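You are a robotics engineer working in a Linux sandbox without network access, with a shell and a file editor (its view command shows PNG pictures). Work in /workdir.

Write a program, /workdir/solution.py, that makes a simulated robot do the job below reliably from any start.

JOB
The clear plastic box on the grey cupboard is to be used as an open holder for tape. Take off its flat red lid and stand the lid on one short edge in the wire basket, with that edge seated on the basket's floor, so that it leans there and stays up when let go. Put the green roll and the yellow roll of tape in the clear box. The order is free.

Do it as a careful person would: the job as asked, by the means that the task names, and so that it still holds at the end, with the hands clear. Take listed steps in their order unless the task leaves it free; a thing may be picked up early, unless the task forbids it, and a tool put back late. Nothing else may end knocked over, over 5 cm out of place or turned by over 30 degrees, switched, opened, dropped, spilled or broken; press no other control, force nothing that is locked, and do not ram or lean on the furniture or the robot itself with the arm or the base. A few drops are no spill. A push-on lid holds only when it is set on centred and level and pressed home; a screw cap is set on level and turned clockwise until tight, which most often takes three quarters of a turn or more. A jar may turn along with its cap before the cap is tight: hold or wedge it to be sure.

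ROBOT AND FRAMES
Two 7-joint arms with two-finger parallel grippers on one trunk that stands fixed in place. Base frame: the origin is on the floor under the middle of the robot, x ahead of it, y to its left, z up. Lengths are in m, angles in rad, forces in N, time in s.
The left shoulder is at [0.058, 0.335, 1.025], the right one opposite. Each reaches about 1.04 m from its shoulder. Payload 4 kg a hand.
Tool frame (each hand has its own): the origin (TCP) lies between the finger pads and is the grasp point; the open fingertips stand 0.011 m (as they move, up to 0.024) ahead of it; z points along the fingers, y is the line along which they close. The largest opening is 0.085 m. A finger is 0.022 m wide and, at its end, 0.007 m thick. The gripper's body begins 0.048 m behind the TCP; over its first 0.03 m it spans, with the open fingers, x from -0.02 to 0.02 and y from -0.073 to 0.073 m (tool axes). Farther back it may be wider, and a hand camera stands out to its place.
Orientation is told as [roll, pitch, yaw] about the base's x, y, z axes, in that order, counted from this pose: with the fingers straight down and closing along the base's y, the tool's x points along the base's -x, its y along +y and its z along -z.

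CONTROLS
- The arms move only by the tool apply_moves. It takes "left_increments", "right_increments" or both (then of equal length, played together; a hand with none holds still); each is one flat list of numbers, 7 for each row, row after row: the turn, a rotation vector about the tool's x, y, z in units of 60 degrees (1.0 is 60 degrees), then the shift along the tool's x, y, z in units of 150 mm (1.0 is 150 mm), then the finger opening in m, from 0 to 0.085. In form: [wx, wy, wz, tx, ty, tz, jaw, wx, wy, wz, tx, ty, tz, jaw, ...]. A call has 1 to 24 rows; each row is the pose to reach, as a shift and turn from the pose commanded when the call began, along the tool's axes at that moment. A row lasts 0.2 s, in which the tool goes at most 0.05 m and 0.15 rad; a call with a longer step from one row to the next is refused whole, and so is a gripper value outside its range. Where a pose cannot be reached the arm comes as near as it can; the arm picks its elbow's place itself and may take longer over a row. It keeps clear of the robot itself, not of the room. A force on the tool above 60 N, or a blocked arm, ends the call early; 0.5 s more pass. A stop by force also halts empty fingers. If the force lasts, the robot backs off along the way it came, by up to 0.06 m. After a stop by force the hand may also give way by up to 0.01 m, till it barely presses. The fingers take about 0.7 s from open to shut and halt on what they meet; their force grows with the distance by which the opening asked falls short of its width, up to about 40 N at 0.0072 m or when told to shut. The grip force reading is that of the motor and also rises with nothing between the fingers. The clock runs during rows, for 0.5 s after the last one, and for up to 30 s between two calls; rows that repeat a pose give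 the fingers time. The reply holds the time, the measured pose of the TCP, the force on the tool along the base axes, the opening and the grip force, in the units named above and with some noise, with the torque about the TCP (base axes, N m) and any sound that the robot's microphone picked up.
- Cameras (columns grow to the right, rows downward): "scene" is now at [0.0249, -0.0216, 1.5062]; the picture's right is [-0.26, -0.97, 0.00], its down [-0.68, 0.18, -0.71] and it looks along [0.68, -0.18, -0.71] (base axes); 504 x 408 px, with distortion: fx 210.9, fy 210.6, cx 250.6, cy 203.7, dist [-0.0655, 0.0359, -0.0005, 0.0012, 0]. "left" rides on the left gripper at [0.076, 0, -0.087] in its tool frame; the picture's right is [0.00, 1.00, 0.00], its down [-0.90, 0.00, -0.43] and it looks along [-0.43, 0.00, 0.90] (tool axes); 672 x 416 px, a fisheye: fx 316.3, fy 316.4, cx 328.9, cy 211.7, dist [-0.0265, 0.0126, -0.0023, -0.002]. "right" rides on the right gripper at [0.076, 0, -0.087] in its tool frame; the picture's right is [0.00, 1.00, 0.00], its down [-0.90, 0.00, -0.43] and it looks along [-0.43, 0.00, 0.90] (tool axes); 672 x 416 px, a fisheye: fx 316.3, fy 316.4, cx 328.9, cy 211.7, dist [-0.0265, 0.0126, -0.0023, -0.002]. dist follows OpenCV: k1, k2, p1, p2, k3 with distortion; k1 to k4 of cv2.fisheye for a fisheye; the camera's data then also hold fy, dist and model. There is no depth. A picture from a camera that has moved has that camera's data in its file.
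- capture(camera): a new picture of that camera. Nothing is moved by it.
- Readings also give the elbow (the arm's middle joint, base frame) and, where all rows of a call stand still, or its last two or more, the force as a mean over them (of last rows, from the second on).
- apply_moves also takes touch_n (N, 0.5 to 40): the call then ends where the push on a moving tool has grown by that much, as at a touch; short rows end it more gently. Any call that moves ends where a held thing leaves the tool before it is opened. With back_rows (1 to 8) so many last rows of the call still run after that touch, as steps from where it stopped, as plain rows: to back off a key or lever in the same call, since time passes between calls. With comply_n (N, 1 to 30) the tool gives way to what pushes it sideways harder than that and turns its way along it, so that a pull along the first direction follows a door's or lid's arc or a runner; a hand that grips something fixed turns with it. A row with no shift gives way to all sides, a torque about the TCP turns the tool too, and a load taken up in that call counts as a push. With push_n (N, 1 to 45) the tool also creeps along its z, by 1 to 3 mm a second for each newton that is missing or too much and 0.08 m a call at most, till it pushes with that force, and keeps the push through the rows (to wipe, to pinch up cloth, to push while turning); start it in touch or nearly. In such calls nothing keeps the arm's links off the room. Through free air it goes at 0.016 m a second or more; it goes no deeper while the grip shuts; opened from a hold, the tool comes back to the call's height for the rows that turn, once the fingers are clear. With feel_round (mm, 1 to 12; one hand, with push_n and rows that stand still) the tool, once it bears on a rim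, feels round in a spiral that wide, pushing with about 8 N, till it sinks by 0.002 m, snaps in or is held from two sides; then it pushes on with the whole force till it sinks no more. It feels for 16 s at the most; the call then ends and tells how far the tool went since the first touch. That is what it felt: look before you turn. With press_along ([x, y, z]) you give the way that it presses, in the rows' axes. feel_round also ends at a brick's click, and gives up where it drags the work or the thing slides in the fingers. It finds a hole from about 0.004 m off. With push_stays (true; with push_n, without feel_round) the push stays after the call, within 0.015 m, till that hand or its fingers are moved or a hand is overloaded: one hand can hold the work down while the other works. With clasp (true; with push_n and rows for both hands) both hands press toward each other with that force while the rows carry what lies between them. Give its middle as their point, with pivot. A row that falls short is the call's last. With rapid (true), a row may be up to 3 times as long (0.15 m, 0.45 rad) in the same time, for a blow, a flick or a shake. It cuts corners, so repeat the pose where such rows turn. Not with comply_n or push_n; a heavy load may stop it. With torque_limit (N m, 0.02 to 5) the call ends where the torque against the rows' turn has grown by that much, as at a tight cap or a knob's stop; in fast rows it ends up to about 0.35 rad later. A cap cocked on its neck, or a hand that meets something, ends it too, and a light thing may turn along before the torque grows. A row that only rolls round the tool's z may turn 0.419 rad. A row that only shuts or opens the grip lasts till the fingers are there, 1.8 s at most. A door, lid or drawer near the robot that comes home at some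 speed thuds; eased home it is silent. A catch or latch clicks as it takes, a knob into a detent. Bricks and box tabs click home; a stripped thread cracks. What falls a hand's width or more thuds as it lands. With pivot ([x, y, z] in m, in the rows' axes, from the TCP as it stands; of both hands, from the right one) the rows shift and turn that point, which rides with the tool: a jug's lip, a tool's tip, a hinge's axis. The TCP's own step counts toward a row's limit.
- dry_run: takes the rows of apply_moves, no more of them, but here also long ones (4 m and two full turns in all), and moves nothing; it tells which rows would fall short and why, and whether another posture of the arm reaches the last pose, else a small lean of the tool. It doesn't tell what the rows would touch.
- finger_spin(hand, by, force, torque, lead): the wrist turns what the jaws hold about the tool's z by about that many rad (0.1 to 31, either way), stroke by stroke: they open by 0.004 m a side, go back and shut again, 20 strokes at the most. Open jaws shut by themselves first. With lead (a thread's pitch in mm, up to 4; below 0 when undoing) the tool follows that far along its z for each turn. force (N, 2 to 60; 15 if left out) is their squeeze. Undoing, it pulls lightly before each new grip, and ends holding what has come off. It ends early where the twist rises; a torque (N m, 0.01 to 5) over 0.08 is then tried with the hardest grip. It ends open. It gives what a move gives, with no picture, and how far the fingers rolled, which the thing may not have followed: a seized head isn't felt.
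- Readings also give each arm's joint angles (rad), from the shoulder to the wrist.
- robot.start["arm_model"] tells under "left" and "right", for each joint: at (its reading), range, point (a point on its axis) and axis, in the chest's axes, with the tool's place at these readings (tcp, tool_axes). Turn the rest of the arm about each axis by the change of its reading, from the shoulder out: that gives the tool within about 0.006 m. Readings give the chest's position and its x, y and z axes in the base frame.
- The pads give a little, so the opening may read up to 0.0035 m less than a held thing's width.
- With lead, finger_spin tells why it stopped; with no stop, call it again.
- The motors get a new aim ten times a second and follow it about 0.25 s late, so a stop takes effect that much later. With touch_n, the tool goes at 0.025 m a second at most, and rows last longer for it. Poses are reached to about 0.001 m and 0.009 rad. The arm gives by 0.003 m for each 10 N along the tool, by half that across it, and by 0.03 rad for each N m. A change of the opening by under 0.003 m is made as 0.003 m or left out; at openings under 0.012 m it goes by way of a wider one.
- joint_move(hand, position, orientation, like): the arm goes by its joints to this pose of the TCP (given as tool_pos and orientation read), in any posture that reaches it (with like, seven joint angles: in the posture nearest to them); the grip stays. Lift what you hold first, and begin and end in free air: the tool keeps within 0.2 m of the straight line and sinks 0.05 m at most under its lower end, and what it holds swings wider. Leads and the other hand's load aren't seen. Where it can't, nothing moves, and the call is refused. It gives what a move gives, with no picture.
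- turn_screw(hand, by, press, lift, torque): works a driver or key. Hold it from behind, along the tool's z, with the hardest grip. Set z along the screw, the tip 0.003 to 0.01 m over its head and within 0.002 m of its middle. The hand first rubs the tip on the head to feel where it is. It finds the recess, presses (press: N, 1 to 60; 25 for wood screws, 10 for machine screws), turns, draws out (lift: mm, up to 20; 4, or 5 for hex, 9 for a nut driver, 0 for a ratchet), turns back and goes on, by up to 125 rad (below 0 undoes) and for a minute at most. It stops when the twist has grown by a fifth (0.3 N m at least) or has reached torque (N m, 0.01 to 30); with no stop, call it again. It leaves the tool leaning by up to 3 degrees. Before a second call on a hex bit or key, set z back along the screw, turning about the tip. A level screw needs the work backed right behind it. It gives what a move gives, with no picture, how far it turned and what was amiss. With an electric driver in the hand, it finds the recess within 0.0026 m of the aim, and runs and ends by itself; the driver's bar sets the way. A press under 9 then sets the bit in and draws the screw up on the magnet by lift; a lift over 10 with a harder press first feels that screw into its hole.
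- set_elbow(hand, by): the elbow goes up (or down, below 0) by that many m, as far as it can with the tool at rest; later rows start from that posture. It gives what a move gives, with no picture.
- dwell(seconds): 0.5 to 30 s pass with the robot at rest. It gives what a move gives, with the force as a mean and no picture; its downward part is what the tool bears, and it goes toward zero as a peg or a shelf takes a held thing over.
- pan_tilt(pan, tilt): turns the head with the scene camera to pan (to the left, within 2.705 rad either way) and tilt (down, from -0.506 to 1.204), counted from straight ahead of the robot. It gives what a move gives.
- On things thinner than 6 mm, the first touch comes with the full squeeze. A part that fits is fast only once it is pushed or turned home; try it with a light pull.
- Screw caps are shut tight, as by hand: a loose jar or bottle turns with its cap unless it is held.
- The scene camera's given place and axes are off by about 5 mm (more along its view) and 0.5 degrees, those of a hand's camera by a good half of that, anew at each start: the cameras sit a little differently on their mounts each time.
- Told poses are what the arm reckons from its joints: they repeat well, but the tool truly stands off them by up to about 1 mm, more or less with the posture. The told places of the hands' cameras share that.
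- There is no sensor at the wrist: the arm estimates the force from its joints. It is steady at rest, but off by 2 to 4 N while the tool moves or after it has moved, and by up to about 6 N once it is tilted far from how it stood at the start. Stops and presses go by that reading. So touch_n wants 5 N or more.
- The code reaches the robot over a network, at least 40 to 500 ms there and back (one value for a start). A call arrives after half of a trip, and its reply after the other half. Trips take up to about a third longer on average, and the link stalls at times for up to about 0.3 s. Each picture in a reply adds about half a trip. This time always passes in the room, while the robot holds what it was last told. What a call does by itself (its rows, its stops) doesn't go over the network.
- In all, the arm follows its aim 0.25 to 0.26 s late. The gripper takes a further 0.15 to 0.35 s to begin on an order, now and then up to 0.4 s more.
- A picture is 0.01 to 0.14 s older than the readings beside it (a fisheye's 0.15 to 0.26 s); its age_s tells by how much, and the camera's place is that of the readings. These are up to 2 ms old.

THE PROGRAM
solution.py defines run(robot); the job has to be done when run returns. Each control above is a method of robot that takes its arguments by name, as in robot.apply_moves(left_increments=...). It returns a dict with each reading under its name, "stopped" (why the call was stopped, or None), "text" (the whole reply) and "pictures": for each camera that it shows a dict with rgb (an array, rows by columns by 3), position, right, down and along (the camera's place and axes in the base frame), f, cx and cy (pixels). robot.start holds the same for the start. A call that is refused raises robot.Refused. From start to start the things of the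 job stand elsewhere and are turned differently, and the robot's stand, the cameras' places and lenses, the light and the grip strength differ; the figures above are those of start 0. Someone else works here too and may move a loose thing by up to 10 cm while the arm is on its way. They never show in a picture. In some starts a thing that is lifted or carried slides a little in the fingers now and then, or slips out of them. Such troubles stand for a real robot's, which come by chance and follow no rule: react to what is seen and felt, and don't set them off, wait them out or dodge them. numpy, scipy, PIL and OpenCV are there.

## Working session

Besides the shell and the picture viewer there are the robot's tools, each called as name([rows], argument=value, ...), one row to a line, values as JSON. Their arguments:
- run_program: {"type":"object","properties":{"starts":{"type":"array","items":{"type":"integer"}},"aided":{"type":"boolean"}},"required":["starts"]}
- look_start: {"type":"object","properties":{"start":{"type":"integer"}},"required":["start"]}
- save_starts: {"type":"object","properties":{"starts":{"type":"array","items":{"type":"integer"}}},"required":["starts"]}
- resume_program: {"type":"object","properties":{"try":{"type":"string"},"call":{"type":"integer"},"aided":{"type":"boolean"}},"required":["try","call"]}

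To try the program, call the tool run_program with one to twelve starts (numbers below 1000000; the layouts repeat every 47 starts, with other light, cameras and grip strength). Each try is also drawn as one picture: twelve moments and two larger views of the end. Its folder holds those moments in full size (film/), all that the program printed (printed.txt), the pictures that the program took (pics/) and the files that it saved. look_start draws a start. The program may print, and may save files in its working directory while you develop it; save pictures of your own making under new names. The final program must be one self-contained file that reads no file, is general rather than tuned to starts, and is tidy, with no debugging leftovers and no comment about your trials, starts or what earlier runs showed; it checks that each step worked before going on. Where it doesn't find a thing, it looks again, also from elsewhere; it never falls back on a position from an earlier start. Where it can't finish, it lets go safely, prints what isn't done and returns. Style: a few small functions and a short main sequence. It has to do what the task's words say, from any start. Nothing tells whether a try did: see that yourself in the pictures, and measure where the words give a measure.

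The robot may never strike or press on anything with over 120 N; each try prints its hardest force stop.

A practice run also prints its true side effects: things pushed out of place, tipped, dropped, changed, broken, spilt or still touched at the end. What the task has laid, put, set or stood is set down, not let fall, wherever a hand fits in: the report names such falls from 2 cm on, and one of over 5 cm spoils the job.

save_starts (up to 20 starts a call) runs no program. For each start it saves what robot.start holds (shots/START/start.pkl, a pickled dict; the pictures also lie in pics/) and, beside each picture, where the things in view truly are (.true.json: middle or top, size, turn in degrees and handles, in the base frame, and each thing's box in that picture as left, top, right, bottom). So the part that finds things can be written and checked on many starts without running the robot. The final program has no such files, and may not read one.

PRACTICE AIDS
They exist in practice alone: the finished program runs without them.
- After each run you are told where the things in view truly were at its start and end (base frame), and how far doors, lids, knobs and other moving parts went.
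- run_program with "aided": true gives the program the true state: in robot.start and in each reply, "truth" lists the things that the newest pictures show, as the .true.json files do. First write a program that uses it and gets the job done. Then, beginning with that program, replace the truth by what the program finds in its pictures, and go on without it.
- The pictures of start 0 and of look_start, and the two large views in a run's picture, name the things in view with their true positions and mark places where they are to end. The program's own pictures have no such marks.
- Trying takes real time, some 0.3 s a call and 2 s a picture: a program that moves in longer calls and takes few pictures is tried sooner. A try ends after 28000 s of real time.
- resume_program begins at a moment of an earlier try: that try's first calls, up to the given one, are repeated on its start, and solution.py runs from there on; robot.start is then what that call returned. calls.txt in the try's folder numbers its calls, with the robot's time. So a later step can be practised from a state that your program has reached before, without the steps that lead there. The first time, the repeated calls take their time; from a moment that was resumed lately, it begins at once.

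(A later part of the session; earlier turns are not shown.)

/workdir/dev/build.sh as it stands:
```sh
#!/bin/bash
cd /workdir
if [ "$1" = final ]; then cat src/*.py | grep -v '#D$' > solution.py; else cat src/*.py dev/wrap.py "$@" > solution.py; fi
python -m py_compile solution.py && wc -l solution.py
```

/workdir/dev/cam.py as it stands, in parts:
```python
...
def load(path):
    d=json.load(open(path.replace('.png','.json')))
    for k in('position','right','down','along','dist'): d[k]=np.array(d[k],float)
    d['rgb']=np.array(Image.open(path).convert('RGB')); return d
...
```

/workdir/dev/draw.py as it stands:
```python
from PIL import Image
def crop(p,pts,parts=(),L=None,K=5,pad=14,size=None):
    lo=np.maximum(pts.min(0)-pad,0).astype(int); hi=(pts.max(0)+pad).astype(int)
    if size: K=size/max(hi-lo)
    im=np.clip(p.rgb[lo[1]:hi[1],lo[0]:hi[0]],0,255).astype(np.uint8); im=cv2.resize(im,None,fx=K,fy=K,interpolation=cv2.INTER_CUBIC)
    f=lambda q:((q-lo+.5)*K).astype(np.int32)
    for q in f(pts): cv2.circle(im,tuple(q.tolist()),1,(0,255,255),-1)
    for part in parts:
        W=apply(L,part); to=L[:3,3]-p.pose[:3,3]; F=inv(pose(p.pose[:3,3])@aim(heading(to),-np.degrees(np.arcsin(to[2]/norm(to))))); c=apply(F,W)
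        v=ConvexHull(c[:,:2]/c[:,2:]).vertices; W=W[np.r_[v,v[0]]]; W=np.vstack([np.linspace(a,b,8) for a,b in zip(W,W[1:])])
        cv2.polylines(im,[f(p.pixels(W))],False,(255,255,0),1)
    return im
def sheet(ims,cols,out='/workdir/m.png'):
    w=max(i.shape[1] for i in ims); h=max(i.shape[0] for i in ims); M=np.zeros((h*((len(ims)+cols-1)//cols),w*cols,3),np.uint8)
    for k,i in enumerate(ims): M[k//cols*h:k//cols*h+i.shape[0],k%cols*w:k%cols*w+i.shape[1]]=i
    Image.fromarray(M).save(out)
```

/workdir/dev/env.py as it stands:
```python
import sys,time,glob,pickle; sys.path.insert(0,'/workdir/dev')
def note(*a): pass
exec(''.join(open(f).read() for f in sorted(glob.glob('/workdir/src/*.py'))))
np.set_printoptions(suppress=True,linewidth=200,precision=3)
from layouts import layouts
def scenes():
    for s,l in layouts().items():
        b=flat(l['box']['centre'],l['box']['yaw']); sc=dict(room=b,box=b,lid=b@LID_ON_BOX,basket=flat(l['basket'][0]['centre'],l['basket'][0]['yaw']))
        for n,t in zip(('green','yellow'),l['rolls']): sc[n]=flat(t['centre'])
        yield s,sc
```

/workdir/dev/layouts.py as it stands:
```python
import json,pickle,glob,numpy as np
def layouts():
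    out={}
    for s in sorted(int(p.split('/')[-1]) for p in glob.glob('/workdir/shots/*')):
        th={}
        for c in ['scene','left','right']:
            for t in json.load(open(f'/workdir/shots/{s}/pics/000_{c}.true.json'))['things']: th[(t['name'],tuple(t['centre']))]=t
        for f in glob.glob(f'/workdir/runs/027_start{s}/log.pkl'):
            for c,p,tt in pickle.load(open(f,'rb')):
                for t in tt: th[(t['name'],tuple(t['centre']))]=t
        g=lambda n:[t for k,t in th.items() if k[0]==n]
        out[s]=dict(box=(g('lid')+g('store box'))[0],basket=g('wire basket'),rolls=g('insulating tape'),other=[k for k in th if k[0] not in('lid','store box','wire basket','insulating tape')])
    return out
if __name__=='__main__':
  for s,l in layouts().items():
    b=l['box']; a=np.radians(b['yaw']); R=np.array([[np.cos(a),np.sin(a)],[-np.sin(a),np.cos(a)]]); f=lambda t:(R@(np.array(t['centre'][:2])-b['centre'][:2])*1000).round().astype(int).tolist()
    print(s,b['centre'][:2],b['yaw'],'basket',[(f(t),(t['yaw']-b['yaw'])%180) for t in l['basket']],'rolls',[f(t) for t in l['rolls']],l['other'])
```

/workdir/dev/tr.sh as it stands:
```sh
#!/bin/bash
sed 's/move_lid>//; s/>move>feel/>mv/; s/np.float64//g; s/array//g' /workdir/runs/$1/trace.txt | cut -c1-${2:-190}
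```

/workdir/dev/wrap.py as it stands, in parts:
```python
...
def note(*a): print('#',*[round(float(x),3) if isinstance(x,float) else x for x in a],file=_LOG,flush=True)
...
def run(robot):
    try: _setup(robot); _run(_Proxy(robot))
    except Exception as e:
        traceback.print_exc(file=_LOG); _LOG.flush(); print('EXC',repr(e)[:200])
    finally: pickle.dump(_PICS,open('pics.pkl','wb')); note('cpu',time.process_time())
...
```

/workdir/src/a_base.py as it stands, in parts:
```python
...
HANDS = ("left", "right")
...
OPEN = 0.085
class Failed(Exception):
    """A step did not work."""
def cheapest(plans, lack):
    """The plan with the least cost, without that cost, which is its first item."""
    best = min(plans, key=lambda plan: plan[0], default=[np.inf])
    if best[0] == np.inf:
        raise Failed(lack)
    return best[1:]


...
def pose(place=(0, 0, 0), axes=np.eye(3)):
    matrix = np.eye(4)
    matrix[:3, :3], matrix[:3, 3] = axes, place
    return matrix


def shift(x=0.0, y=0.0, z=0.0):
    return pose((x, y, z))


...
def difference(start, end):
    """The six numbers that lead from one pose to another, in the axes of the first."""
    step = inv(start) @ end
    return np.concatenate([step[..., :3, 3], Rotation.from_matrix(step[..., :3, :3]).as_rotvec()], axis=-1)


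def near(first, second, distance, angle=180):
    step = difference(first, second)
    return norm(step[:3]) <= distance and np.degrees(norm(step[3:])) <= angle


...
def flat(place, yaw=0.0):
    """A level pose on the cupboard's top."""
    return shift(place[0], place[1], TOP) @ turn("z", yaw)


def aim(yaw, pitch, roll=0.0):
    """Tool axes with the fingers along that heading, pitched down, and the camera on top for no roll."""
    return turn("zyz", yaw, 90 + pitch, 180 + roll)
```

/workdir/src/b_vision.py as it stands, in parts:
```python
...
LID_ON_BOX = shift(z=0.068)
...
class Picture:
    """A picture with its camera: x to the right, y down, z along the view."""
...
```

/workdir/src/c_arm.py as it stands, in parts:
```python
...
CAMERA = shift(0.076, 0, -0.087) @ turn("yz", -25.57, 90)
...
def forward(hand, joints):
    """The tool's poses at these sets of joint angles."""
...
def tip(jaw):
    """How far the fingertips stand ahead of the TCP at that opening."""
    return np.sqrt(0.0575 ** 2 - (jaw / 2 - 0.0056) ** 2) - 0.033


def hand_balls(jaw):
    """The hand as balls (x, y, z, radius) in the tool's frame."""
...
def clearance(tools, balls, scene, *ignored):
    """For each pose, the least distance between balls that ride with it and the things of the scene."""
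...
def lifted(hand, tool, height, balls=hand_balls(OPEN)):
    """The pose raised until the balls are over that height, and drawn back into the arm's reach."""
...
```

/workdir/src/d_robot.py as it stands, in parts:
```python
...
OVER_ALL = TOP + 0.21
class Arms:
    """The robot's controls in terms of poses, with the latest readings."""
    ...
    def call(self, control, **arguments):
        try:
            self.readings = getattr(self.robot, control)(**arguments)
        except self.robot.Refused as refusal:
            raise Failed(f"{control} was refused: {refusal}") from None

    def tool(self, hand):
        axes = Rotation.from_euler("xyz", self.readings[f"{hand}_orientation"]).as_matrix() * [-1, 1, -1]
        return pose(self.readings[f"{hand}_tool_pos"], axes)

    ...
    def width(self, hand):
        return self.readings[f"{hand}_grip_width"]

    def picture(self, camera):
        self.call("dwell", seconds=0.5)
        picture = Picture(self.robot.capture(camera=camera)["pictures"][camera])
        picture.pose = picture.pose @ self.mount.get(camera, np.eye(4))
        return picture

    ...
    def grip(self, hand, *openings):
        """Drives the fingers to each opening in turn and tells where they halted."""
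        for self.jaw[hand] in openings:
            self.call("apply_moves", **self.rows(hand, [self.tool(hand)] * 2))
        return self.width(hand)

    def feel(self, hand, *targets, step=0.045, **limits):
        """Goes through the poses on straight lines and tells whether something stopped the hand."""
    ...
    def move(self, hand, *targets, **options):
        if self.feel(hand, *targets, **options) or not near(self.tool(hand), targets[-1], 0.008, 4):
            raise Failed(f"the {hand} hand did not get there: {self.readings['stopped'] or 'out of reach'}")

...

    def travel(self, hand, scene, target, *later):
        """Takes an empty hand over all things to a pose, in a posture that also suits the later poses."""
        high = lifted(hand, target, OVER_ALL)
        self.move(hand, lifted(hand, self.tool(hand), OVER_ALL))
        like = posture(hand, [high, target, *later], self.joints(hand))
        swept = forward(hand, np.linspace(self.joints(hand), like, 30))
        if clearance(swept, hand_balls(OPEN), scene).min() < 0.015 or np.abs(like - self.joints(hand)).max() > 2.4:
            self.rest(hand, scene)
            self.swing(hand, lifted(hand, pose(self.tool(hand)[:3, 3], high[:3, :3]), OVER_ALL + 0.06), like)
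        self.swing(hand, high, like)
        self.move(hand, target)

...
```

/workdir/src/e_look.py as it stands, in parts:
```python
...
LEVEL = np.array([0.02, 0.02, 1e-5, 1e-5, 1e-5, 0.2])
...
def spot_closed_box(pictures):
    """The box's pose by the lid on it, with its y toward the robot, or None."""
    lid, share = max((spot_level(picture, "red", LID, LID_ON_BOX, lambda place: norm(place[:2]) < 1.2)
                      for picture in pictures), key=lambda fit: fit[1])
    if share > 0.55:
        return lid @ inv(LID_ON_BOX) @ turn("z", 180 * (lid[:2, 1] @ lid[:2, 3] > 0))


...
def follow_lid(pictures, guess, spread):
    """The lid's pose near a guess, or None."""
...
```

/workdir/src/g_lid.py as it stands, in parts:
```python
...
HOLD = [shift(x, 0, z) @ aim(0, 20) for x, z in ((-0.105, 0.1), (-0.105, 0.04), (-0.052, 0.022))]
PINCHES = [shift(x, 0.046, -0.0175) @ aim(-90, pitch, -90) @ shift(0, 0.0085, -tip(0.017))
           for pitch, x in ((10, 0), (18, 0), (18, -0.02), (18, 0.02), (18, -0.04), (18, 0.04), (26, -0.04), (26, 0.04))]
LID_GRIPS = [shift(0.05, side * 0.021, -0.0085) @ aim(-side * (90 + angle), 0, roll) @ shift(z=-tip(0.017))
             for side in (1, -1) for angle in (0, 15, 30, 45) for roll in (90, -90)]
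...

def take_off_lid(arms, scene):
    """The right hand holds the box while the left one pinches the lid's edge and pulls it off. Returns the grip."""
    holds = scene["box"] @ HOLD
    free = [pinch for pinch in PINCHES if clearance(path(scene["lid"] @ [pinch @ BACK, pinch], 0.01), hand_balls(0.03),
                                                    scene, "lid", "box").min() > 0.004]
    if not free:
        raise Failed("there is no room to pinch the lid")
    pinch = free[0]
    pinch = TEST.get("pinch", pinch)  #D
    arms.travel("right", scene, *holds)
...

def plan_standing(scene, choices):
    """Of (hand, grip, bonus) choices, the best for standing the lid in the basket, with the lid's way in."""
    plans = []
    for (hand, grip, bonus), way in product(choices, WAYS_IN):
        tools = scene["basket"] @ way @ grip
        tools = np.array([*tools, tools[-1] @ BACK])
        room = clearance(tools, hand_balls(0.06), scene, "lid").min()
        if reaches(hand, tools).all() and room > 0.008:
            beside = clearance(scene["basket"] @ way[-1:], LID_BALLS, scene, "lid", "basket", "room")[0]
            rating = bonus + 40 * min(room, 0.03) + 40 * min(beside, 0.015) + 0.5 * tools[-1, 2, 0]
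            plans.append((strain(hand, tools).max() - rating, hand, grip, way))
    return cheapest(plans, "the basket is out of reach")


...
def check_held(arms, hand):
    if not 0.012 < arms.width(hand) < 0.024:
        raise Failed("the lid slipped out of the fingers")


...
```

```bash
cd /workdir && grep -h " X{" runs/030*/trace.txt | sed 's/.* X{/X{/' | sort | uniq -c | head; python - <<'E'
s=open('src/g_lid.py').read()
a=s.index('PINCHES = '); b=s.index('LID_GRIPS =')
s=s[:a]+'''# The lower fingertip ends up under the box's flange, so after the pull the lid is tipped up and drawn forward.
PEEL = [shift(0, y, z) @ aim(-90, pitch, -90) @ shift(z=-tip(0.017)) for y, z, pitch in
        ((0.075, -0.0085, 0), (0.042, -0.0085, 0), (0.042, -0.006, -9), (0.052, -0.005, -9), (0.052, 0.015, -4))]
'''+s[b:]
a=s.index('def take_off_lid'); b=s.index('def plan_standing')
s=s[:a]+'''def take_off_lid(arms, scene, along):
    """The right hand holds the box a little above the cupboard while the left one peels the lid off."""
    peel = shift(along) @ PEEL
    lift, = cheapest([(z, shift(z=z)) for z in np.arange(0.03, 0.11, 0.005) if clearance(
        shift(z=z) @ scene["lid"] @ peel, hand_balls(0.03), scene, "lid", "box").min() > 0.008], "the lid is hemmed in")
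    arms.travel("right", scene, *scene["box"] @ HOLD)
    box = spot_closed_box([arms.picture("left")])
    if box is None or not near(box, scene["box"], 0.008, 4):
        raise Failed("the box is no longer there")
    arms.move("right", *box @ HOLD[1:], step=0.005, touch_n=15)
    if not 0.07 < arms.grip("right", 0) < 0.083:
        raise Failed("the fingers missed the box")
    arms.move("right", lift @ box @ HOLD[2], step=0.01)
    lid = follow_lid([arms.picture("left")], lift @ box @ LID_ON_BOX, LEVEL)
    if lid is None:
        raise Failed("the lid is hidden")
    note("box by grip", lift[2, 3], difference(lid @ inv(LID_ON_BOX) @ HOLD[2], arms.tool("right")) * [1e3, 1e3, 1e3, 57.3, 57.3, 57.3])  #D
    arms.grip("left", 0.03)
    arms.travel("left", scene, *lid @ peel)
    arms.move("left", lid @ peel[1], step=0.005)
    arms.grip("left", 0)
    for pull in (0.022, 0.034, 0.048):
        check_held(arms, "left")
        for k in range(3, int(pull * 1000), 3): arms.feel("left", shift(z=k / 1000) @ lid @ peel[1] @ shift(y=-TEST.get("sag", 0)), step=0.003)  #D
        arms.feel("left", shift(z=pull) @ lid @ peel[1], shift(z=0.002) @ lid @ peel[1], step=0.003)
        if not arms.feel("left", *lid @ peel[2:], step=0.003, touch_n=9):
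            break
        arms.feel("left", lid @ peel[1], step=0.003)
    check_held(arms, "left")
    arms.feel("right", box @ HOLD[2], step=0.005, touch_n=10)
    arms.grip("right", OPEN)
    arms.move("right", *box @ HOLD[1::-1], step=0.012)
    scene["box"] = box
    del scene["lid"]
    return peel[1]


'''+s[b:]
s=s.replace('take_off_lid(arms, scene)\n','take_off_lid(arms, scene, 0)\n')
s=s.replace('''        for k in range(3, int(pull * 1000), 3): arms.feel("left", shift(z=k / 1000) @ lid @ peel[1] @ shift(y=-TEST.get("sag", 0)), step=0.003)  #D
''','')
open('src/g_lid.py','w').write(s)
s=open('src/d_robot.py').read()
s=s.replace('''        self.move(hand, lifted(hand, self.tool(hand), OVER_ALL))
        like =''','''        self.rise(hand)
        like =''').replace('''            self.move(hand, lifted(hand, self.tool(hand), OVER_ALL))
''','''            self.rise(hand)
''').replace('''    def travel(''','''    def rise(self, hand):
        high = lifted(hand, self.tool(hand), OVER_ALL)
        if not near(high, self.tool(hand), 0.005):
            self.move(hand, high)

    def travel(''').replace("> 2.4:","> 3.2:")
open('src/d_robot.py','w').write(s)
E
dev/build.sh
```

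```text
      2 X{'heard': 'pop'}
917 solution.py
```

run_program(starts=[2,7,30], aided=true)

```text
start 2: the program ran to its end; ended at 248 s after 131 calls; force stops 0; side effects: none; picture: runs/031_start2/film.png
truly, at the start (base frame, m): store box middle [0.777, -0.028, 0.83], turned 41.0 degrees; lid middle [0.777, -0.028, 0.859], turned 41.0 degrees; wire basket middle [0.961, 0.015, 0.83], turned 94.0 degrees; insulating tape middle [0.62, 0.018, 0.809], turned -17.0 degrees; insulating tape middle [0.538, -0.137, 0.809], turned -170.0 degrees
truly, at the end (base frame, m): store box middle [0.753, -0.041, 0.83], turned 50.0 degrees; lid middle [0.947, -0.005, 0.9], turned -15.0 degrees; wire basket middle [0.959, 0.019, 0.83], turned 96.0 degrees; insulating tape middle [0.805, 0.004, 0.87], turned -54.0 degrees; insulating tape middle [0.75, -0.05, 0.813], turned -53.0 degrees; buffed ring middle [0.778, 0.141, 0.801], turned 151.0 degrees; buffed ring middle [0.811, 0.155, 0.801], turned 51.0 degrees; cleaner timer dial middle [0.95, 0.246, 0.862], turned to 0.0 degrees (shut 0.0, open 150.0); cleaner lid middle [1.04, 0.203, 0.926], turned to -0.0 degrees (shut 0.0, open 105.0); ultrasonic cleaner middle [1.034, 0.209, 0.861], turned -139.0 degrees; ultrasonic cleaner plug middle [1.103, -0.021, 0.98], turned -139.0 degrees; ultrasonic cleaner cord middle [1.087, 0.032, 0.836]
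truly, parts that move: cleaner timer dial turns from 0 (shut) to 150 (open) degrees: 0 at the start, 0 to 0 on the way, 0 at the end; cleaner lid turns from 0 (shut) to 105 (open) degrees: -0 at the start, -0 to -0 on the way, -0 at the end; right low cupboard door turns from 0 (shut) to 108 (open) degrees: 0 at the start, 0 to 0 on the way, 0 at the end; top drawer slides from 0 (shut) to 315 (open) mm: 0 at the start, 0 to 0 on the way, 0 at the end

start 7: the program ran to its end; ended at 161 s after 81 calls; force stops 0; side effects: none; picture: runs/031_start7/film.png
truly, at the start (base frame, m): store box middle [0.8, -0.098, 0.83], turned 39.0 degrees; lid middle [0.8, -0.098, 0.859], turned 39.0 degrees; wire basket middle [0.922, -0.018, 0.83], turned 129.0 degrees; insulating tape middle [0.644, -0.02, 0.809], turned -10.0 degrees; insulating tape middle [0.537, -0.09, 0.809], turned -110.0 degrees
truly, at the end (base frame, m): store box middle [0.79, -0.088, 0.83], turned 50.0 degrees; lid middle [0.927, 0.034, 0.846], turned -83.0 degrees; wire basket middle [0.922, -0.017, 0.83], turned 128.0 degrees; insulating tape middle [0.644, -0.02, 0.809], turned -10.0 degrees; insulating tape middle [0.537, -0.09, 0.809], turned -110.0 degrees; buffed ring middle [0.806, 0.071, 0.801], turned 149.0 degrees; cleaner timer dial middle [0.98, 0.171, 0.862], turned to 0.0 degrees (shut 0.0, open 150.0); cleaner lid middle [1.069, 0.125, 0.926], turned to -0.0 degrees (shut 0.0, open 105.0); ultrasonic cleaner middle [1.064, 0.132, 0.861], turned -141.0 degrees; cleaner start key middle [1.043, 0.208, 0.856], slid to -0.0 (shut 0.0, open 0.002); ultrasonic cleaner plug middle [1.125, -0.101, 0.98], turned -141.0 degrees; ultrasonic cleaner cord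 middle [1.111, -0.047, 0.836]
truly, parts that move: cleaner timer dial turns from 0 (shut) to 150 (open) degrees: 0 at the start, 0 to 0 on the way, 0 at the end; cleaner lid turns from 0 (shut) to 105 (open) degrees: -0 at the start, -0 to -0 on the way, -0 at the end; right low cupboard door turns from 0 (shut) to 108 (open) degrees: 0 at the start, 0 to 0 on the way, 0 at the end; cleaner start key slides from 0 (shut) to 2 (open) mm: -0 at the start, -0 to -0 on the way, -0 at the end
EXC TypeError("'NoneType' object is not subscriptable")

start 30: the program ran to its end; ended at 169 s after 78 calls; force stops 0; side effects: store box/cap is still touched; picture: runs/031_start30/film.png
truly, at the start (base frame, m): store box middle [0.831, -0.104, 0.83], turned 40.0 degrees; lid middle [0.831, -0.104, 0.859], turned 40.0 degrees; wire basket middle [0.926, 0.017, 0.83], turned -140.0 degrees; insulating tape middle [0.65, -0.04, 0.809], turned -151.0 degrees; insulating tape middle [0.59, -0.174, 0.809], turned 155.0 degrees
truly, at the end (base frame, m): store box middle [0.803, -0.116, 0.83], turned 49.0 degrees; lid middle [0.899, 0.017, 0.954], turned 102.0 degrees; wire basket middle [0.926, 0.017, 0.83], turned -140.0 degrees; insulating tape middle [0.65, -0.04, 0.809], turned -151.0 degrees; insulating tape middle [0.59, -0.174, 0.809], turned 155.0 degrees; buffed ring middle [0.869, 0.078, 0.801], turned 50.0 degrees; buffed ring middle [0.836, 0.065, 0.801], turned 150.0 degrees; cleaner timer dial middle [1.01, 0.166, 0.862], turned to 0.0 degrees (shut 0.0, open 150.0); cleaner lid middle [1.099, 0.121, 0.926], turned to -0.0 degrees (shut 0.0, open 105.0); ultrasonic cleaner middle [1.094, 0.127, 0.861], turned -140.0 degrees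; cleaner start key middle [1.072, 0.204, 0.856], slid to -0.0 (shut 0.0, open 0.002); ultrasonic cleaner plug middle [1.157, -0.105, 0.98], turned -140.0 degrees; ultrasonic cleaner cord middle [1.142, -0.052, 0.836]
truly, parts that move: cleaner lid turns from 0 (shut) to 105 (open) degrees: -0 at the start, -0 to -0 on the way, -0 at the end; cleaner timer dial turns from 0 (shut) to 150 (open) degrees: 0 at the start, 0 to 0 on the way, 0 at the end; cleaner start key slides from 0 (shut) to 2 (open) mm: -0 at the start, -0 to -0 on the way, -0 at the end
EXC Failed('the lid and the basket are not both seen')
```

```bash
cd /workdir && dev/tr.sh 031_start2 200 | sed 's/ q\[[^]]*\]//' | sed -n '/take_off_lid>grip right/,/roll plan/p' | cut -c1-150
```

```text
15 t38.0 take_off_lid>grip right p[0.7374,-0.0626,0.822] F[-0.6,-2.4,0.1] w0.0777
16 t39.3 take_off_lid>mv right p[0.7382,-0.0625,0.8522] F[0.1,-2.7,-0.9] w0.0777
     = store box [0.778, -0.028, 0.861] y41.0 t0 [0.83, 0.891]
     = lid [0.778, -0.028, 0.89] y41.0 t0 [0.881, 0.898]
18 tNone take_off_lid>picture left PIC4
# follow 0.796 [ 1.4006 -0.2527 -0.0032  0.     -0.     -0.2093] [ 0.7782 -0.0276  0.8895]
# box by grip 0.03 [-0.4002  0.2222 -0.8234 -0.0641 -0.0992  0.0234]
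19 t43.0 take_off_lid>grip left p[0.7312,0.0744,1.0309] F[-3.9,-1.6,0.0] w0.0304
20 t47.6 take_off_lid>travel>swing left p[0.7136,0.0471,1.0844] F[-2.9,-1.1,-1.7] w0.0304
21 t49.5 take_off_lid>travel>mv left p[0.7127,0.0482,0.8892] F[-2.5,0.1,-0.5] w0.0304
22 t51.5 take_off_lid>mv left p[0.7347,0.0228,0.8899] F[-3.7,-0.9,-0.8] w0.0304
23 t53.0 take_off_lid>grip left p[0.7347,0.0229,0.8898] F[-3.5,-0.6,-0.4] w0.0168
24 t56.7 take_off_lid>feel left p[0.735,0.022,0.893] F[-5.1,-1.2,0.3] w0.0168 X{'heard': 'pop'}
     = store box [0.779, -0.028, 0.861] y41.0 t2 [0.827, 0.895]
     = lid [0.778, -0.029, 0.894] y41.0 t1 [0.884, 0.903]
25 t60.3 take_off_lid>feel left p[0.7289,0.0292,0.8942] F[-2.5,-2.6,-1.3] w0.0168 STOP stopped in row 15 (left hand): the force on the tool changed by
     = store box [0.774, -0.021, 0.864] y42.0 t1 [0.833, 0.895]
     = lid [0.773, -0.02, 0.9] y42.0 t5 [0.887, 0.914]
26 t61.9 take_off_lid>feel left p[0.7337,0.0255,0.8918] F[-5.0,1.4,2.4] w0.0168
     = store box [0.776, -0.025, 0.861] y41.0 t2 [0.827, 0.894]
     = lid [0.777, -0.024, 0.892] y41.0 t1 [0.882, 0.902]
27 t66.5 take_off_lid>feel left p[0.7344,0.023,0.8962] F[-5.3,3.1,1.3] w0.0168
     = store box [0.778, -0.026, 0.865] y41.0 t1 [0.833, 0.897]
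     = lid [0.778, -0.027, 0.896] y41.0 t1 [0.887, 0.905]
28 t67.6 take_off_lid>feel left p[0.7345,0.0224,0.8937] F[-5.6,4.0,3.3] w0.0168
     = store box [0.778, -0.027, 0.863] y41.0 t1 [0.832, 0.894]
     = lid [0.778, -0.028, 0.894] y41.0 t0 [0.885, 0.902]
29 t71.7 take_off_lid>feel left p[0.7297,0.0293,0.902] F[2.2,-1.3,-6.3] w0.0168
     = store box [0.774, -0.02, 0.871] y42.0 t1 [0.84, 0.902]
     = lid [0.774, -0.02, 0.904] y42.0 t1 [0.894, 0.914]
30 t73.6 take_off_lid>feel right p[0.7357,-0.0536,0.8526] F[-1.1,-2.8,-1.4] w0.0777 STOP stopped in row 6 (right hand): the force on the tool changed 
     = store box [0.775, -0.018, 0.865] y42.0 t4 [0.828, 0.901]
     = lid [0.773, -0.02, 0.898] y42.0 t2 [0.887, 0.909]
31 t75.1 take_off_lid>grip right p[0.7358,-0.0539,0.8525] F[1.7,-2.2,-0.9] w0.0853
     = store box [0.77, -0.02, 0.837] y43.0 t5 [0.798, 0.876]
32 t77.8 take_off_lid>mv right p[0.6976,-0.0974,0.8994] F[0.0,-1.8,-0.1] w0.0853
     = store box [0.749, -0.045, 0.83] y49.0 t0 [0.8, 0.861]
# handover [-0.04  0.16  0.15] [-0.9821 -0.1882  0.    ] [0. 0. 1.] [0.078]
33 t79.2 hand_over>travel>rise>mv right p[0.6974,-0.098,1.0296] F[-0.5,-0.9,0.3] w0.0853
34 t83.5 hand_over>travel>swing right p[0.5923,-0.0463,1.0848] F[-0.9,-2.6,0.0] w0.0853
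35 t84.4 hand_over>travel>mv right p[0.5919,-0.0453,1.0839] F[-1.5,-0.4,0.3] w0.0853
36 t85.3 hand_over>carry>mv left p[0.7295,0.0292,0.8987] F[-2.2,-0.9,-1.1] w0.0168
     = lid [0.773, -0.02, 0.901] y42.0 t1 [0.891, 0.911]
37 tNone hand_over>carry left every row is in reach
38 t87.7 hand_over>carry>mv left p[0.6316,0.1339,0.9422] F[-1.0,0.5,0.5] w0.0168
     = lid [0.644, 0.069, 0.94] y11.0 t2 [0.93, 0.951]
40 tNone hand_over>picture left PIC5
42 tNone hand_over>picture right PIC6
# follow 0.453 [ 0.8005  1.2995  1.7107  1.3983 -0.4573  1.1083] [0.6427 0.0668 0.9434]
43 t92.3 hand_over>grip right p[0.592,-0.0455,1.0842] F[-1.2,-0.6,-0.2] w0.0452
44 t93.8 hand_over>mv right p[0.5928,-0.0472,0.9456] F[-1.1,-1.4,-1.0] w0.0452
45 t95.5 hand_over>mv right p[0.5964,0.0114,0.9443] F[-1.2,-1.4,0.3] w0.0452
46 t98.0 hand_over>grip right p[0.5971,0.0111,0.9444] F[-1.9,-4.4,-0.1] w0.0168
     = lid [0.645, 0.07, 0.944] y11.0 t0 [0.935, 0.952]
47 t100.5 hand_over>grip left p[0.6316,0.1355,0.9433] F[-1.6,1.4,-0.3] w0.0455
48 t102.0 hand_over>mv left p[0.6197,0.1931,0.9412] F[-2.2,-0.7,-0.1] w0.0455
49 t103.7 hand_over>grip left p[0.6197,0.1927,0.9413] F[-2.2,-0.8,0.1] w0.0853
50 t105.2 hand_over>rest>rise>mv left p[0.6197,0.1931,1.085] F[-2.5,0.3,0.3] w0.0853
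51 t110.3 hand_over>rest>swing left p[0.5629,0.471,1.1481] F[-1.0,-1.8,-0.3] w0.0853
52 t111.9 stand_lid>carry>mv right p[0.5973,0.0122,0.9449] F[-1.2,-2.8,0.9] w0.0165
53 tNone stand_lid>carry right every row is in reach
54 t115.5 stand_lid>carry>mv right p[0.8866,-0.0111,1.0027] F[0.6,-1.7,0.7] w0.0165
     = lid [0.946, -0.003, 0.958] y-29.0 t77 [0.865, 1.05]
55 t121.2 stand_lid>look_at>travel>swing left p[0.8763,0.1203,1.0305] F[-2.1,-0.4,-1.6] w0.0853
56 t122.3 stand_lid>look_at>travel>mv left p[0.8757,0.1197,1.0123] F[-2.3,0.4,-1.1] w0.0853
58 tNone stand_lid>picture left PIC7
60 tNone stand_lid>picture right PIC8
# follow 0.599 [-3.6343 -3.2132  1.2864 -0.5744  0.5252 -0.4204] [ 0.9477 -0.0044  0.9566]
# basket [0.96   0.0178] 94.0 2.0788767
61 t128.5 stand_lid>mv right p[0.8845,-0.0109,0.9669] F[0.6,-1.4,-0.3] w0.0165
     = lid [0.944, -0.002, 0.922] y-26.0 t77 [0.829, 1.015]
62 t131.4 stand_lid>feel right p[0.8864,-0.0295,0.9557] F[0.5,-1.7,0.5] w0.0165
     = lid [0.943, -0.008, 0.911] y-15.0 t77 [0.818, 1.004]
63 t135.5 stand_lid>feel right p[0.8916,-0.0329,0.9456] F[0.3,-2.6,2.3] w0.0165
     = lid [0.947, -0.007, 0.902] y-9.0 t77 [0.808, 0.995]
     = wire basket [0.959, 0.019, 0.83] y96.0 t0 [0.8, 0.86]
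# INBASKET felt [  38.9  -17.4   21.7 -119.8   13.3  -13.5]
65 tNone stand_lid>picture left PIC9
67 tNone stand_lid>picture right PIC10
# follow 0.502 [ 0.3432 -0.2466 -0.2805 -0.31   -0.0794  0.3827] [ 0.9484 -0.0079  0.9   ]
# INBASKET seen [  38.1  -17.7   21.5 -119.5   13.   -13.9]
68 t140.0 stand_lid>grip right p[0.8909,-0.0326,0.9443] F[0.6,-1.7,0.6] w0.0215
     = lid [0.947, -0.005, 0.9] y-15.0 t74 [0.808, 0.992]
69 t141.5 stand_lid>grip right p[0.8909,-0.0327,0.9445] F[0.6,-1.7,0.6] w0.0284
70 t142.9 stand_lid>grip right p[0.8909,-0.0327,0.9445] F[0.6,-1.8,0.6] w0.0365
71 t144.4 stand_lid>grip right p[0.8909,-0.0327,0.9445] F[0.6,-1.7,0.6] w0.0464
72 t146.1 stand_lid>grip right p[0.8909,-0.0327,0.9445] F[0.6,-1.7,0.6] w0.0603
74 tNone stand_lid>picture left PIC11
76 tNone stand_lid>picture right PIC12
# follow 0.501 [-0.5409 -1.0142 -2.22    2.9198  2.2162 -1.7092] [ 0.948  -0.0058  0.8988]
# INBASKET open [  39.8  -17.2   21.  -121.9   15.8  -11.6]
77 t151.8 stand_lid>mv right p[0.8413,-0.0663,0.9459] F[-0.3,-2.2,-0.6] w0.0603
79 tNone stand_lid>picture left PIC13
81 tNone stand_lid>picture right PIC14
# follow 0.703 [-0.1033  0.0018 -0.2076 -0.2152 -0.1129  0.6136] [ 0.9479 -0.0056  0.8987]
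# INBASKET left [  39.   -17.7   21.  -121.7   15.6  -12.2]
82 t156.4 stand_lid>grip right p[0.8414,-0.0659,0.9461] F[-0.3,-2.2,-0.6] w0.0853
# roll plan 2.608 ('right',) (0.038, 0.019)
```

View /workdir/runs/031_start2/film.png

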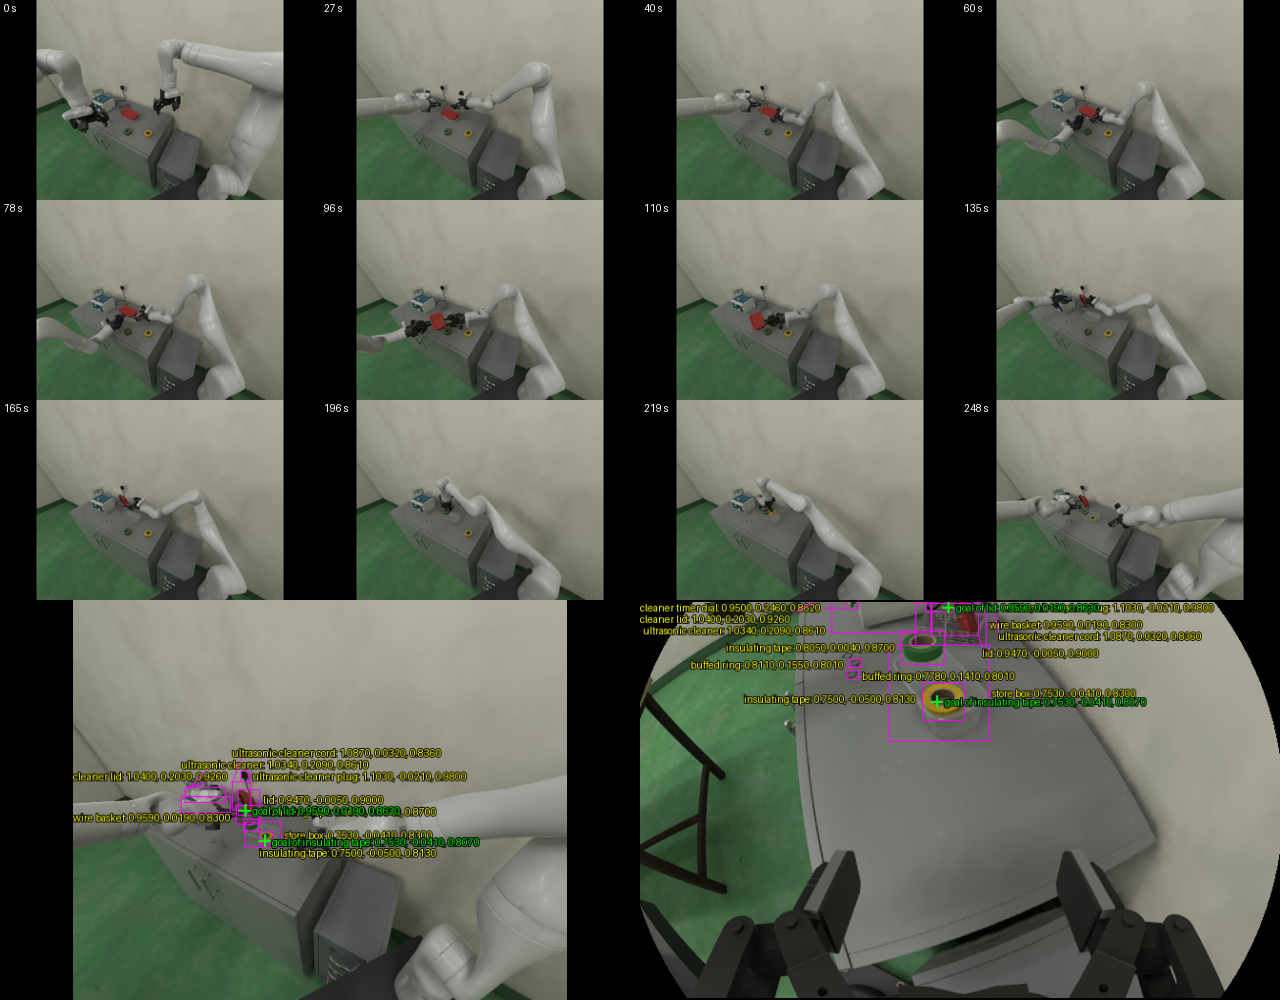

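```bash
cd /workdir && cat >> dev/wrap.py <<'E'
def resumed(robot,**jaw):
    a=Arms.__new__(Arms); a.robot=robot; a.readings=robot.start; a.jaw={h:jaw.get(h,OPEN) for h in HANDS}; a.mount={}; a.call('dwell',seconds=0.5); return a
def brief(arms):
    t=TEST['truth']; return ' | '.join(f"{t[k]['centre']} t{t[k]['tilt']} {t[k]['foot_top_z']}" for k in('lid','store box'))+f" FL{arms.readings['left_wrist_force']} FR{arms.readings['right_wrist_force']} w{arms.width('left')}"
E
cat > dev/x2.py <<'E'
def _run(robot):
    arms=resumed(robot,left=0,right=0); arms.picture('right'); lid=shift(z=0.03)@flat((0.7782,-0.0276),41)@LID_ON_BOX
    for y,z,pitch in[(42,-6,0),(42,-6,-5),(42,-6,-10),(42,-6,-14),(44,-6,-14),(46,-6,-14),(48,-6,-14),(50,-6,-14),(53,-6,-14),(56,-6,-14),(56,0,-14),(56,10,-14)]:
        arms.feel('left',lid@shift(0,y/1e3,z/1e3)@aim(-90,pitch,-90)@shift(z=-tip(0.017)),step=0.003); note('RES',y,z,pitch,brief(arms))
        if (y,pitch) in((42,-14),(50,-14)): arms.picture('right'); arms.picture('left')
E
dev/build.sh dev/x2.py
```

```text
926 solution.py
```

resume_program(try="031_start2", call=24, aided=true)

```text
start 2: the program ran to its end; ended at 78 s after 23 calls; force stops 0; side effects: store box is still touched; store box/cap is still touched; picture: runs/032_start2/film.png
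truly, at the start (base frame, m): store box middle [0.777, -0.028, 0.83], turned 41.0 degrees; lid middle [0.777, -0.028, 0.859], turned 41.0 degrees; wire basket middle [0.961, 0.015, 0.83], turned 94.0 degrees; insulating tape middle [0.62, 0.018, 0.809], turned -17.0 degrees; insulating tape middle [0.538, -0.137, 0.809], turned -170.0 degrees
truly, at the end (base frame, m): store box middle [0.778, -0.028, 0.859], turned 41.0 degrees; lid middle [0.769, -0.016, 0.918], turned 41.0 degrees; wire basket middle [0.961, 0.015, 0.83], turned 94.0 degrees; insulating tape middle [0.62, 0.018, 0.809], turned -17.0 degrees; insulating tape middle [0.538, -0.137, 0.809], turned -170.0 degrees; cleaner timer dial middle [0.95, 0.246, 0.862], turned to 0.0 degrees (shut 0.0, open 150.0); cleaner lid middle [1.04, 0.203, 0.926], turned to -0.0 degrees (shut 0.0, open 105.0); ultrasonic cleaner middle [1.034, 0.209, 0.861], turned -139.0 degrees; ultrasonic cleaner cord middle [1.087, 0.032, 0.836]; ultrasonic cleaner plug middle [1.103, -0.021, 0.98], turned -139.0 degrees
truly, parts that move: cleaner timer dial turns from 0 (shut) to 150 (open) degrees: 0 at the start, 0 to 0 on the way, 0 at the end; cleaner lid turns from 0 (shut) to 105 (open) degrees: -0 at the start, -0 to -0 on the way, -0 at the end; right low cupboard door turns from 0 (shut) to 108 (open) degrees: 0 at the start, 0 to 0 on the way, 0 at the end
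```

```bash
cd /workdir && grep -h RES runs/032*/trace.txt; ls runs/032*/pics; for s in 7 30; do dev/tr.sh 031_start$s 200 | sed 's/ q\[[^]]*\]//' | sed -n '/stand_lid>carry/,/Traceback/p' | grep -v 'PIC' | cut -c1-150; done
```

```text
# RES 42 -6 0 [0.778, -0.028, 0.892] t0 [0.883, 0.901] | [0.778, -0.028, 0.861] t1 [0.829, 0.893] FL[-3.8, -1.5, -0.1] FR[1.8, -3.3, -1.9] w0.0168
# RES 42 -6 -5 [0.778, -0.027, 0.894] t4 [0.882, 0.907] | [0.778, -0.028, 0.86] t1 [0.828, 0.891] FL[-2.8, -0.9, -0.5] FR[0.4, -2.1, -1.7] w0.0168
# RES 42 -6 -10 [0.777, -0.027, 0.898] t9 [0.882, 0.914] | [0.778, -0.028, 0.86] t1 [0.828, 0.892] FL[-3.7, -0.2, -1.4] FR[-0.2, -3.6, -1.1] w0.0168
# RES 42 -6 -14 [0.777, -0.027, 0.902] t13 [0.882, 0.921] | [0.778, -0.029, 0.86] t1 [0.828, 0.892] FL[-3.4, 0.6, -0.6] FR[0.4, -3.7, -0.2] w0.0168
# RES 44 -6 -14 [0.777, -0.026, 0.902] t13 [0.882, 0.921] | [0.778, -0.028, 0.86] t1 [0.827, 0.892] FL[-2.8, 0.4, -2.3] FR[-0.3, -3.4, -0.1] w0.0168
# RES 46 -6 -14 [0.775, -0.025, 0.902] t13 [0.882, 0.921] | [0.778, -0.027, 0.86] t1 [0.827, 0.892] FL[-2.8, -1.1, -0.9] FR[-0.1, -0.9, -0.6] w0.0168
# RES 48 -6 -14 [0.773, -0.022, 0.902] t13 [0.882, 0.922] | [0.778, -0.028, 0.859] t1 [0.827, 0.892] FL[-2.6, -0.5, 0.8] FR[-0.4, -1.1, -1.6] w0.0168
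# RES 50 -6 -14 [0.773, -0.021, 0.902] t13 [0.882, 0.921] | [0.778, -0.028, 0.859] t1 [0.827, 0.892] FL[-3.0, -0.5, -0.8] FR[-0.4, -1.1, -1.5] w0.0168
# RES 53 -6 -14 [0.77, -0.018, 0.902] t13 [0.883, 0.922] | [0.778, -0.028, 0.859] t1 [0.827, 0.892] FL[-3.9, -1.4, -1.2] FR[-0.4, -1.0, -1.6] w0.0168
# RES 56 -6 -14 [0.769, -0.017, 0.902] t13 [0.882, 0.921] | [0.778, -0.028, 0.859] t1 [0.826, 0.891] FL[-2.0, -1.7, 0.6] FR[-0.6, -2.2, -1.9] w0.0168
# RES 56 0 -14 [0.768, -0.017, 0.906] t13 [0.887, 0.926] | [0.778, -0.028, 0.86] t1 [0.827, 0.892] FL[-2.6, -2.0, -0.8] FR[-0.3, -2.0, -1.6] w0.0168
# RES 56 10 -14 [0.769, -0.016, 0.918] t13 [0.899, 0.937] | [0.778, -0.028, 0.859] t1 [0.827, 0.892] FL[-2.7, -1.6, -1.5] FR[-0.2, -2.0, -1.6] w0.0168
036_right.json
036_right.png
043_right.json
043_right.png
045_left.json
045_left.png
052_right.json
052_right.png
054_left.json
054_left.png
52 t115.8 stand_lid>carry>mv right p[0.4893,-0.1427,0.954] F[-1.8,0.6,-1.5] w0.0167
     = lid [0.548, -0.099, 0.954] y-5.0 t0 [0.945, 0.962]
53 tNone stand_lid>carry right every row is in reach
54 t120.7 stand_lid>carry>mv right p[0.9096,-0.0224,1.0166] F[-1.2,-0.7,0.6] w0.0167
     = lid [0.95, -0.019, 0.954] y-103.0 t77 [0.863, 1.046]
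55 t127.5 stand_lid>look_at>travel>swing left p[0.8438,0.1023,1.0514] F[0.7,3.1,1.0] w0.0853
56 t128.6 stand_lid>look_at>travel>mv left p[0.8437,0.1019,0.9848] F[0.8,3.3,1.2] w0.0853
# follow 0.488 [-6.8302 -8.8118  2.6486 -2.8546  0.8054  2.2683] [ 0.9538 -0.0204  0.952 ]
# basket [ 0.9225 -0.0182] 129.5 2.3311608
61 t135.0 stand_lid>mv right p[0.9067,-0.0255,0.9886] F[-2.0,-0.4,-0.3] w0.0165
     = lid [0.943, -0.021, 0.924] y-112.0 t78 [0.83, 1.018]
62 t137.5 stand_lid>feel right p[0.9116,-0.0218,0.9781] F[-1.3,-0.1,0.0] w0.0165
     = lid [0.948, -0.024, 0.913] y-124.0 t79 [0.819, 1.007]
63 t141.9 stand_lid>feel right p[0.9102,-0.0192,0.9693] F[1.0,-0.5,1.9] w0.0165 STOP stopped in row 16 (right hand): the force on the tool changed by 
     = lid [0.946, -0.025, 0.905] y-128.0 t78 [0.811, 0.998]
# INBASKET felt [  38.7  -15.2   22.9 -119.8   13.2  -13.1]
# follow 0.467 [ 2.1027  1.1925 -1.5472  1.9561 -0.3987  0.7828] [ 0.9485 -0.0258  0.9035]
# INBASKET seen [  36.6  -13.6   24.4 -117.9   12.3  -12.8]
68 t146.6 stand_lid>grip right p[0.9102,-0.0192,0.9694] F[0.7,-0.6,0.8] w0.0205
     = lid [0.948, -0.023, 0.903] y-130.0 t78 [0.809, 0.998]
69 t148.1 stand_lid>grip right p[0.9102,-0.0192,0.9693] F[0.7,-0.7,0.8] w0.0275
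     = lid [0.948, -0.021, 0.903] y-126.0 t76 [0.809, 0.998]
70 t149.5 stand_lid>grip right p[0.9102,-0.0192,0.9693] F[0.7,-0.5,1.0] w0.0365
     = lid [0.947, -0.019, 0.903] y-122.0 t74 [0.809, 0.997]
71 t151.0 stand_lid>grip right p[0.9102,-0.0192,0.9693] F[0.8,-0.6,0.8] w0.0464
     = lid [0.946, -0.017, 0.902] y-118.0 t72 [0.809, 0.995]
72 t152.5 stand_lid>grip right p[0.9102,-0.0192,0.9693] F[0.7,-0.6,0.9] w0.0605
     = lid [0.944, -0.014, 0.901] y-113.0 t70 [0.809, 0.993]
# follow 0.201 [ -9.3938 -12.68    -2.9236   0.2104   1.6067 -13.2839] [ 0.9584 -0.0235  0.891 ]
# open None
77 t158.1 stand_lid>mv right p[0.8532,-0.0284,0.986] F[-0.7,-0.4,0.7] w0.0608
     = lid [0.927, 0.034, 0.846] y-83.0 t20 [0.81, 0.882]
Traceback (most recent call last):
70 t156.2 stand_lid>carry>mv left p[0.7901,-0.0226,1.0053] F[1.9,-4.0,1.4] w0.0166
71 tNone stand_lid>carry left every row is in reach
72 t159.5 stand_lid>carry>mv left p[0.861,0.0579,1.0013] F[1.9,-2.8,0.8] w0.0166
     = lid [0.899, 0.016, 0.953] y102.0 t77 [0.859, 1.047]
73 t164.8 stand_lid>look_at>travel>swing right p[0.83,-0.1146,1.0375] F[1.3,-1.3,-0.4] w0.085
74 t165.7 stand_lid>look_at>travel>mv right p[0.8301,-0.1145,1.0378] F[2.2,-2.1,0.0] w0.085
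# follow 0.63 [-6.0107  3.2802 -0.6232  0.0118 -0.6756  1.0836] [0.8983 0.017  0.9522]
# basket [ 0.9016 -0.0033] 39.5 0.88274586
Traceback (most recent call last):
```

```bash
cd /workdir && cat >> dev/env.py <<'E'
exec(open('/workdir/dev/draw.py').read())
def pics(run):
    s=int(run.split('start')[1]); out=[]
    st=pickle.load(open(f'/workdir/shots/{s}/start.pkl','rb')) if glob.glob(f'/workdir/shots/{s}') else pickle.load(open(f'/workdir/runs/{run}/start.pkl','rb'))
    class R: start=st
    a=Arms(R)
    for n,h,d,t in pickle.load(open(f'/workdir/runs/{run}/pics.pkl','rb')):
        p=Picture(d); p.tool=p.pose@inv(CAMERA); p.pose=p.pose@a.mount.get(h,np.eye(4)); p.truth={x['name']:x for x in t or []}; p.all=t; p.hand=h; p.n=n; p.raw=d['rgb']; out.append(p)
    return [None]+out
E
python - <<'E'
exec(open('/workdir/dev/env.py').read())
P=pics('031_start7'); Q=pics('031_start30'); R=pics('031_start2')
sheet([P[7].raw,P[8].raw,P[9].raw,P[11].raw,Q[9].raw,Q[10].raw,R[5].raw,R[6].raw,R[13].raw],3)
E
```

```text
(no output)
```

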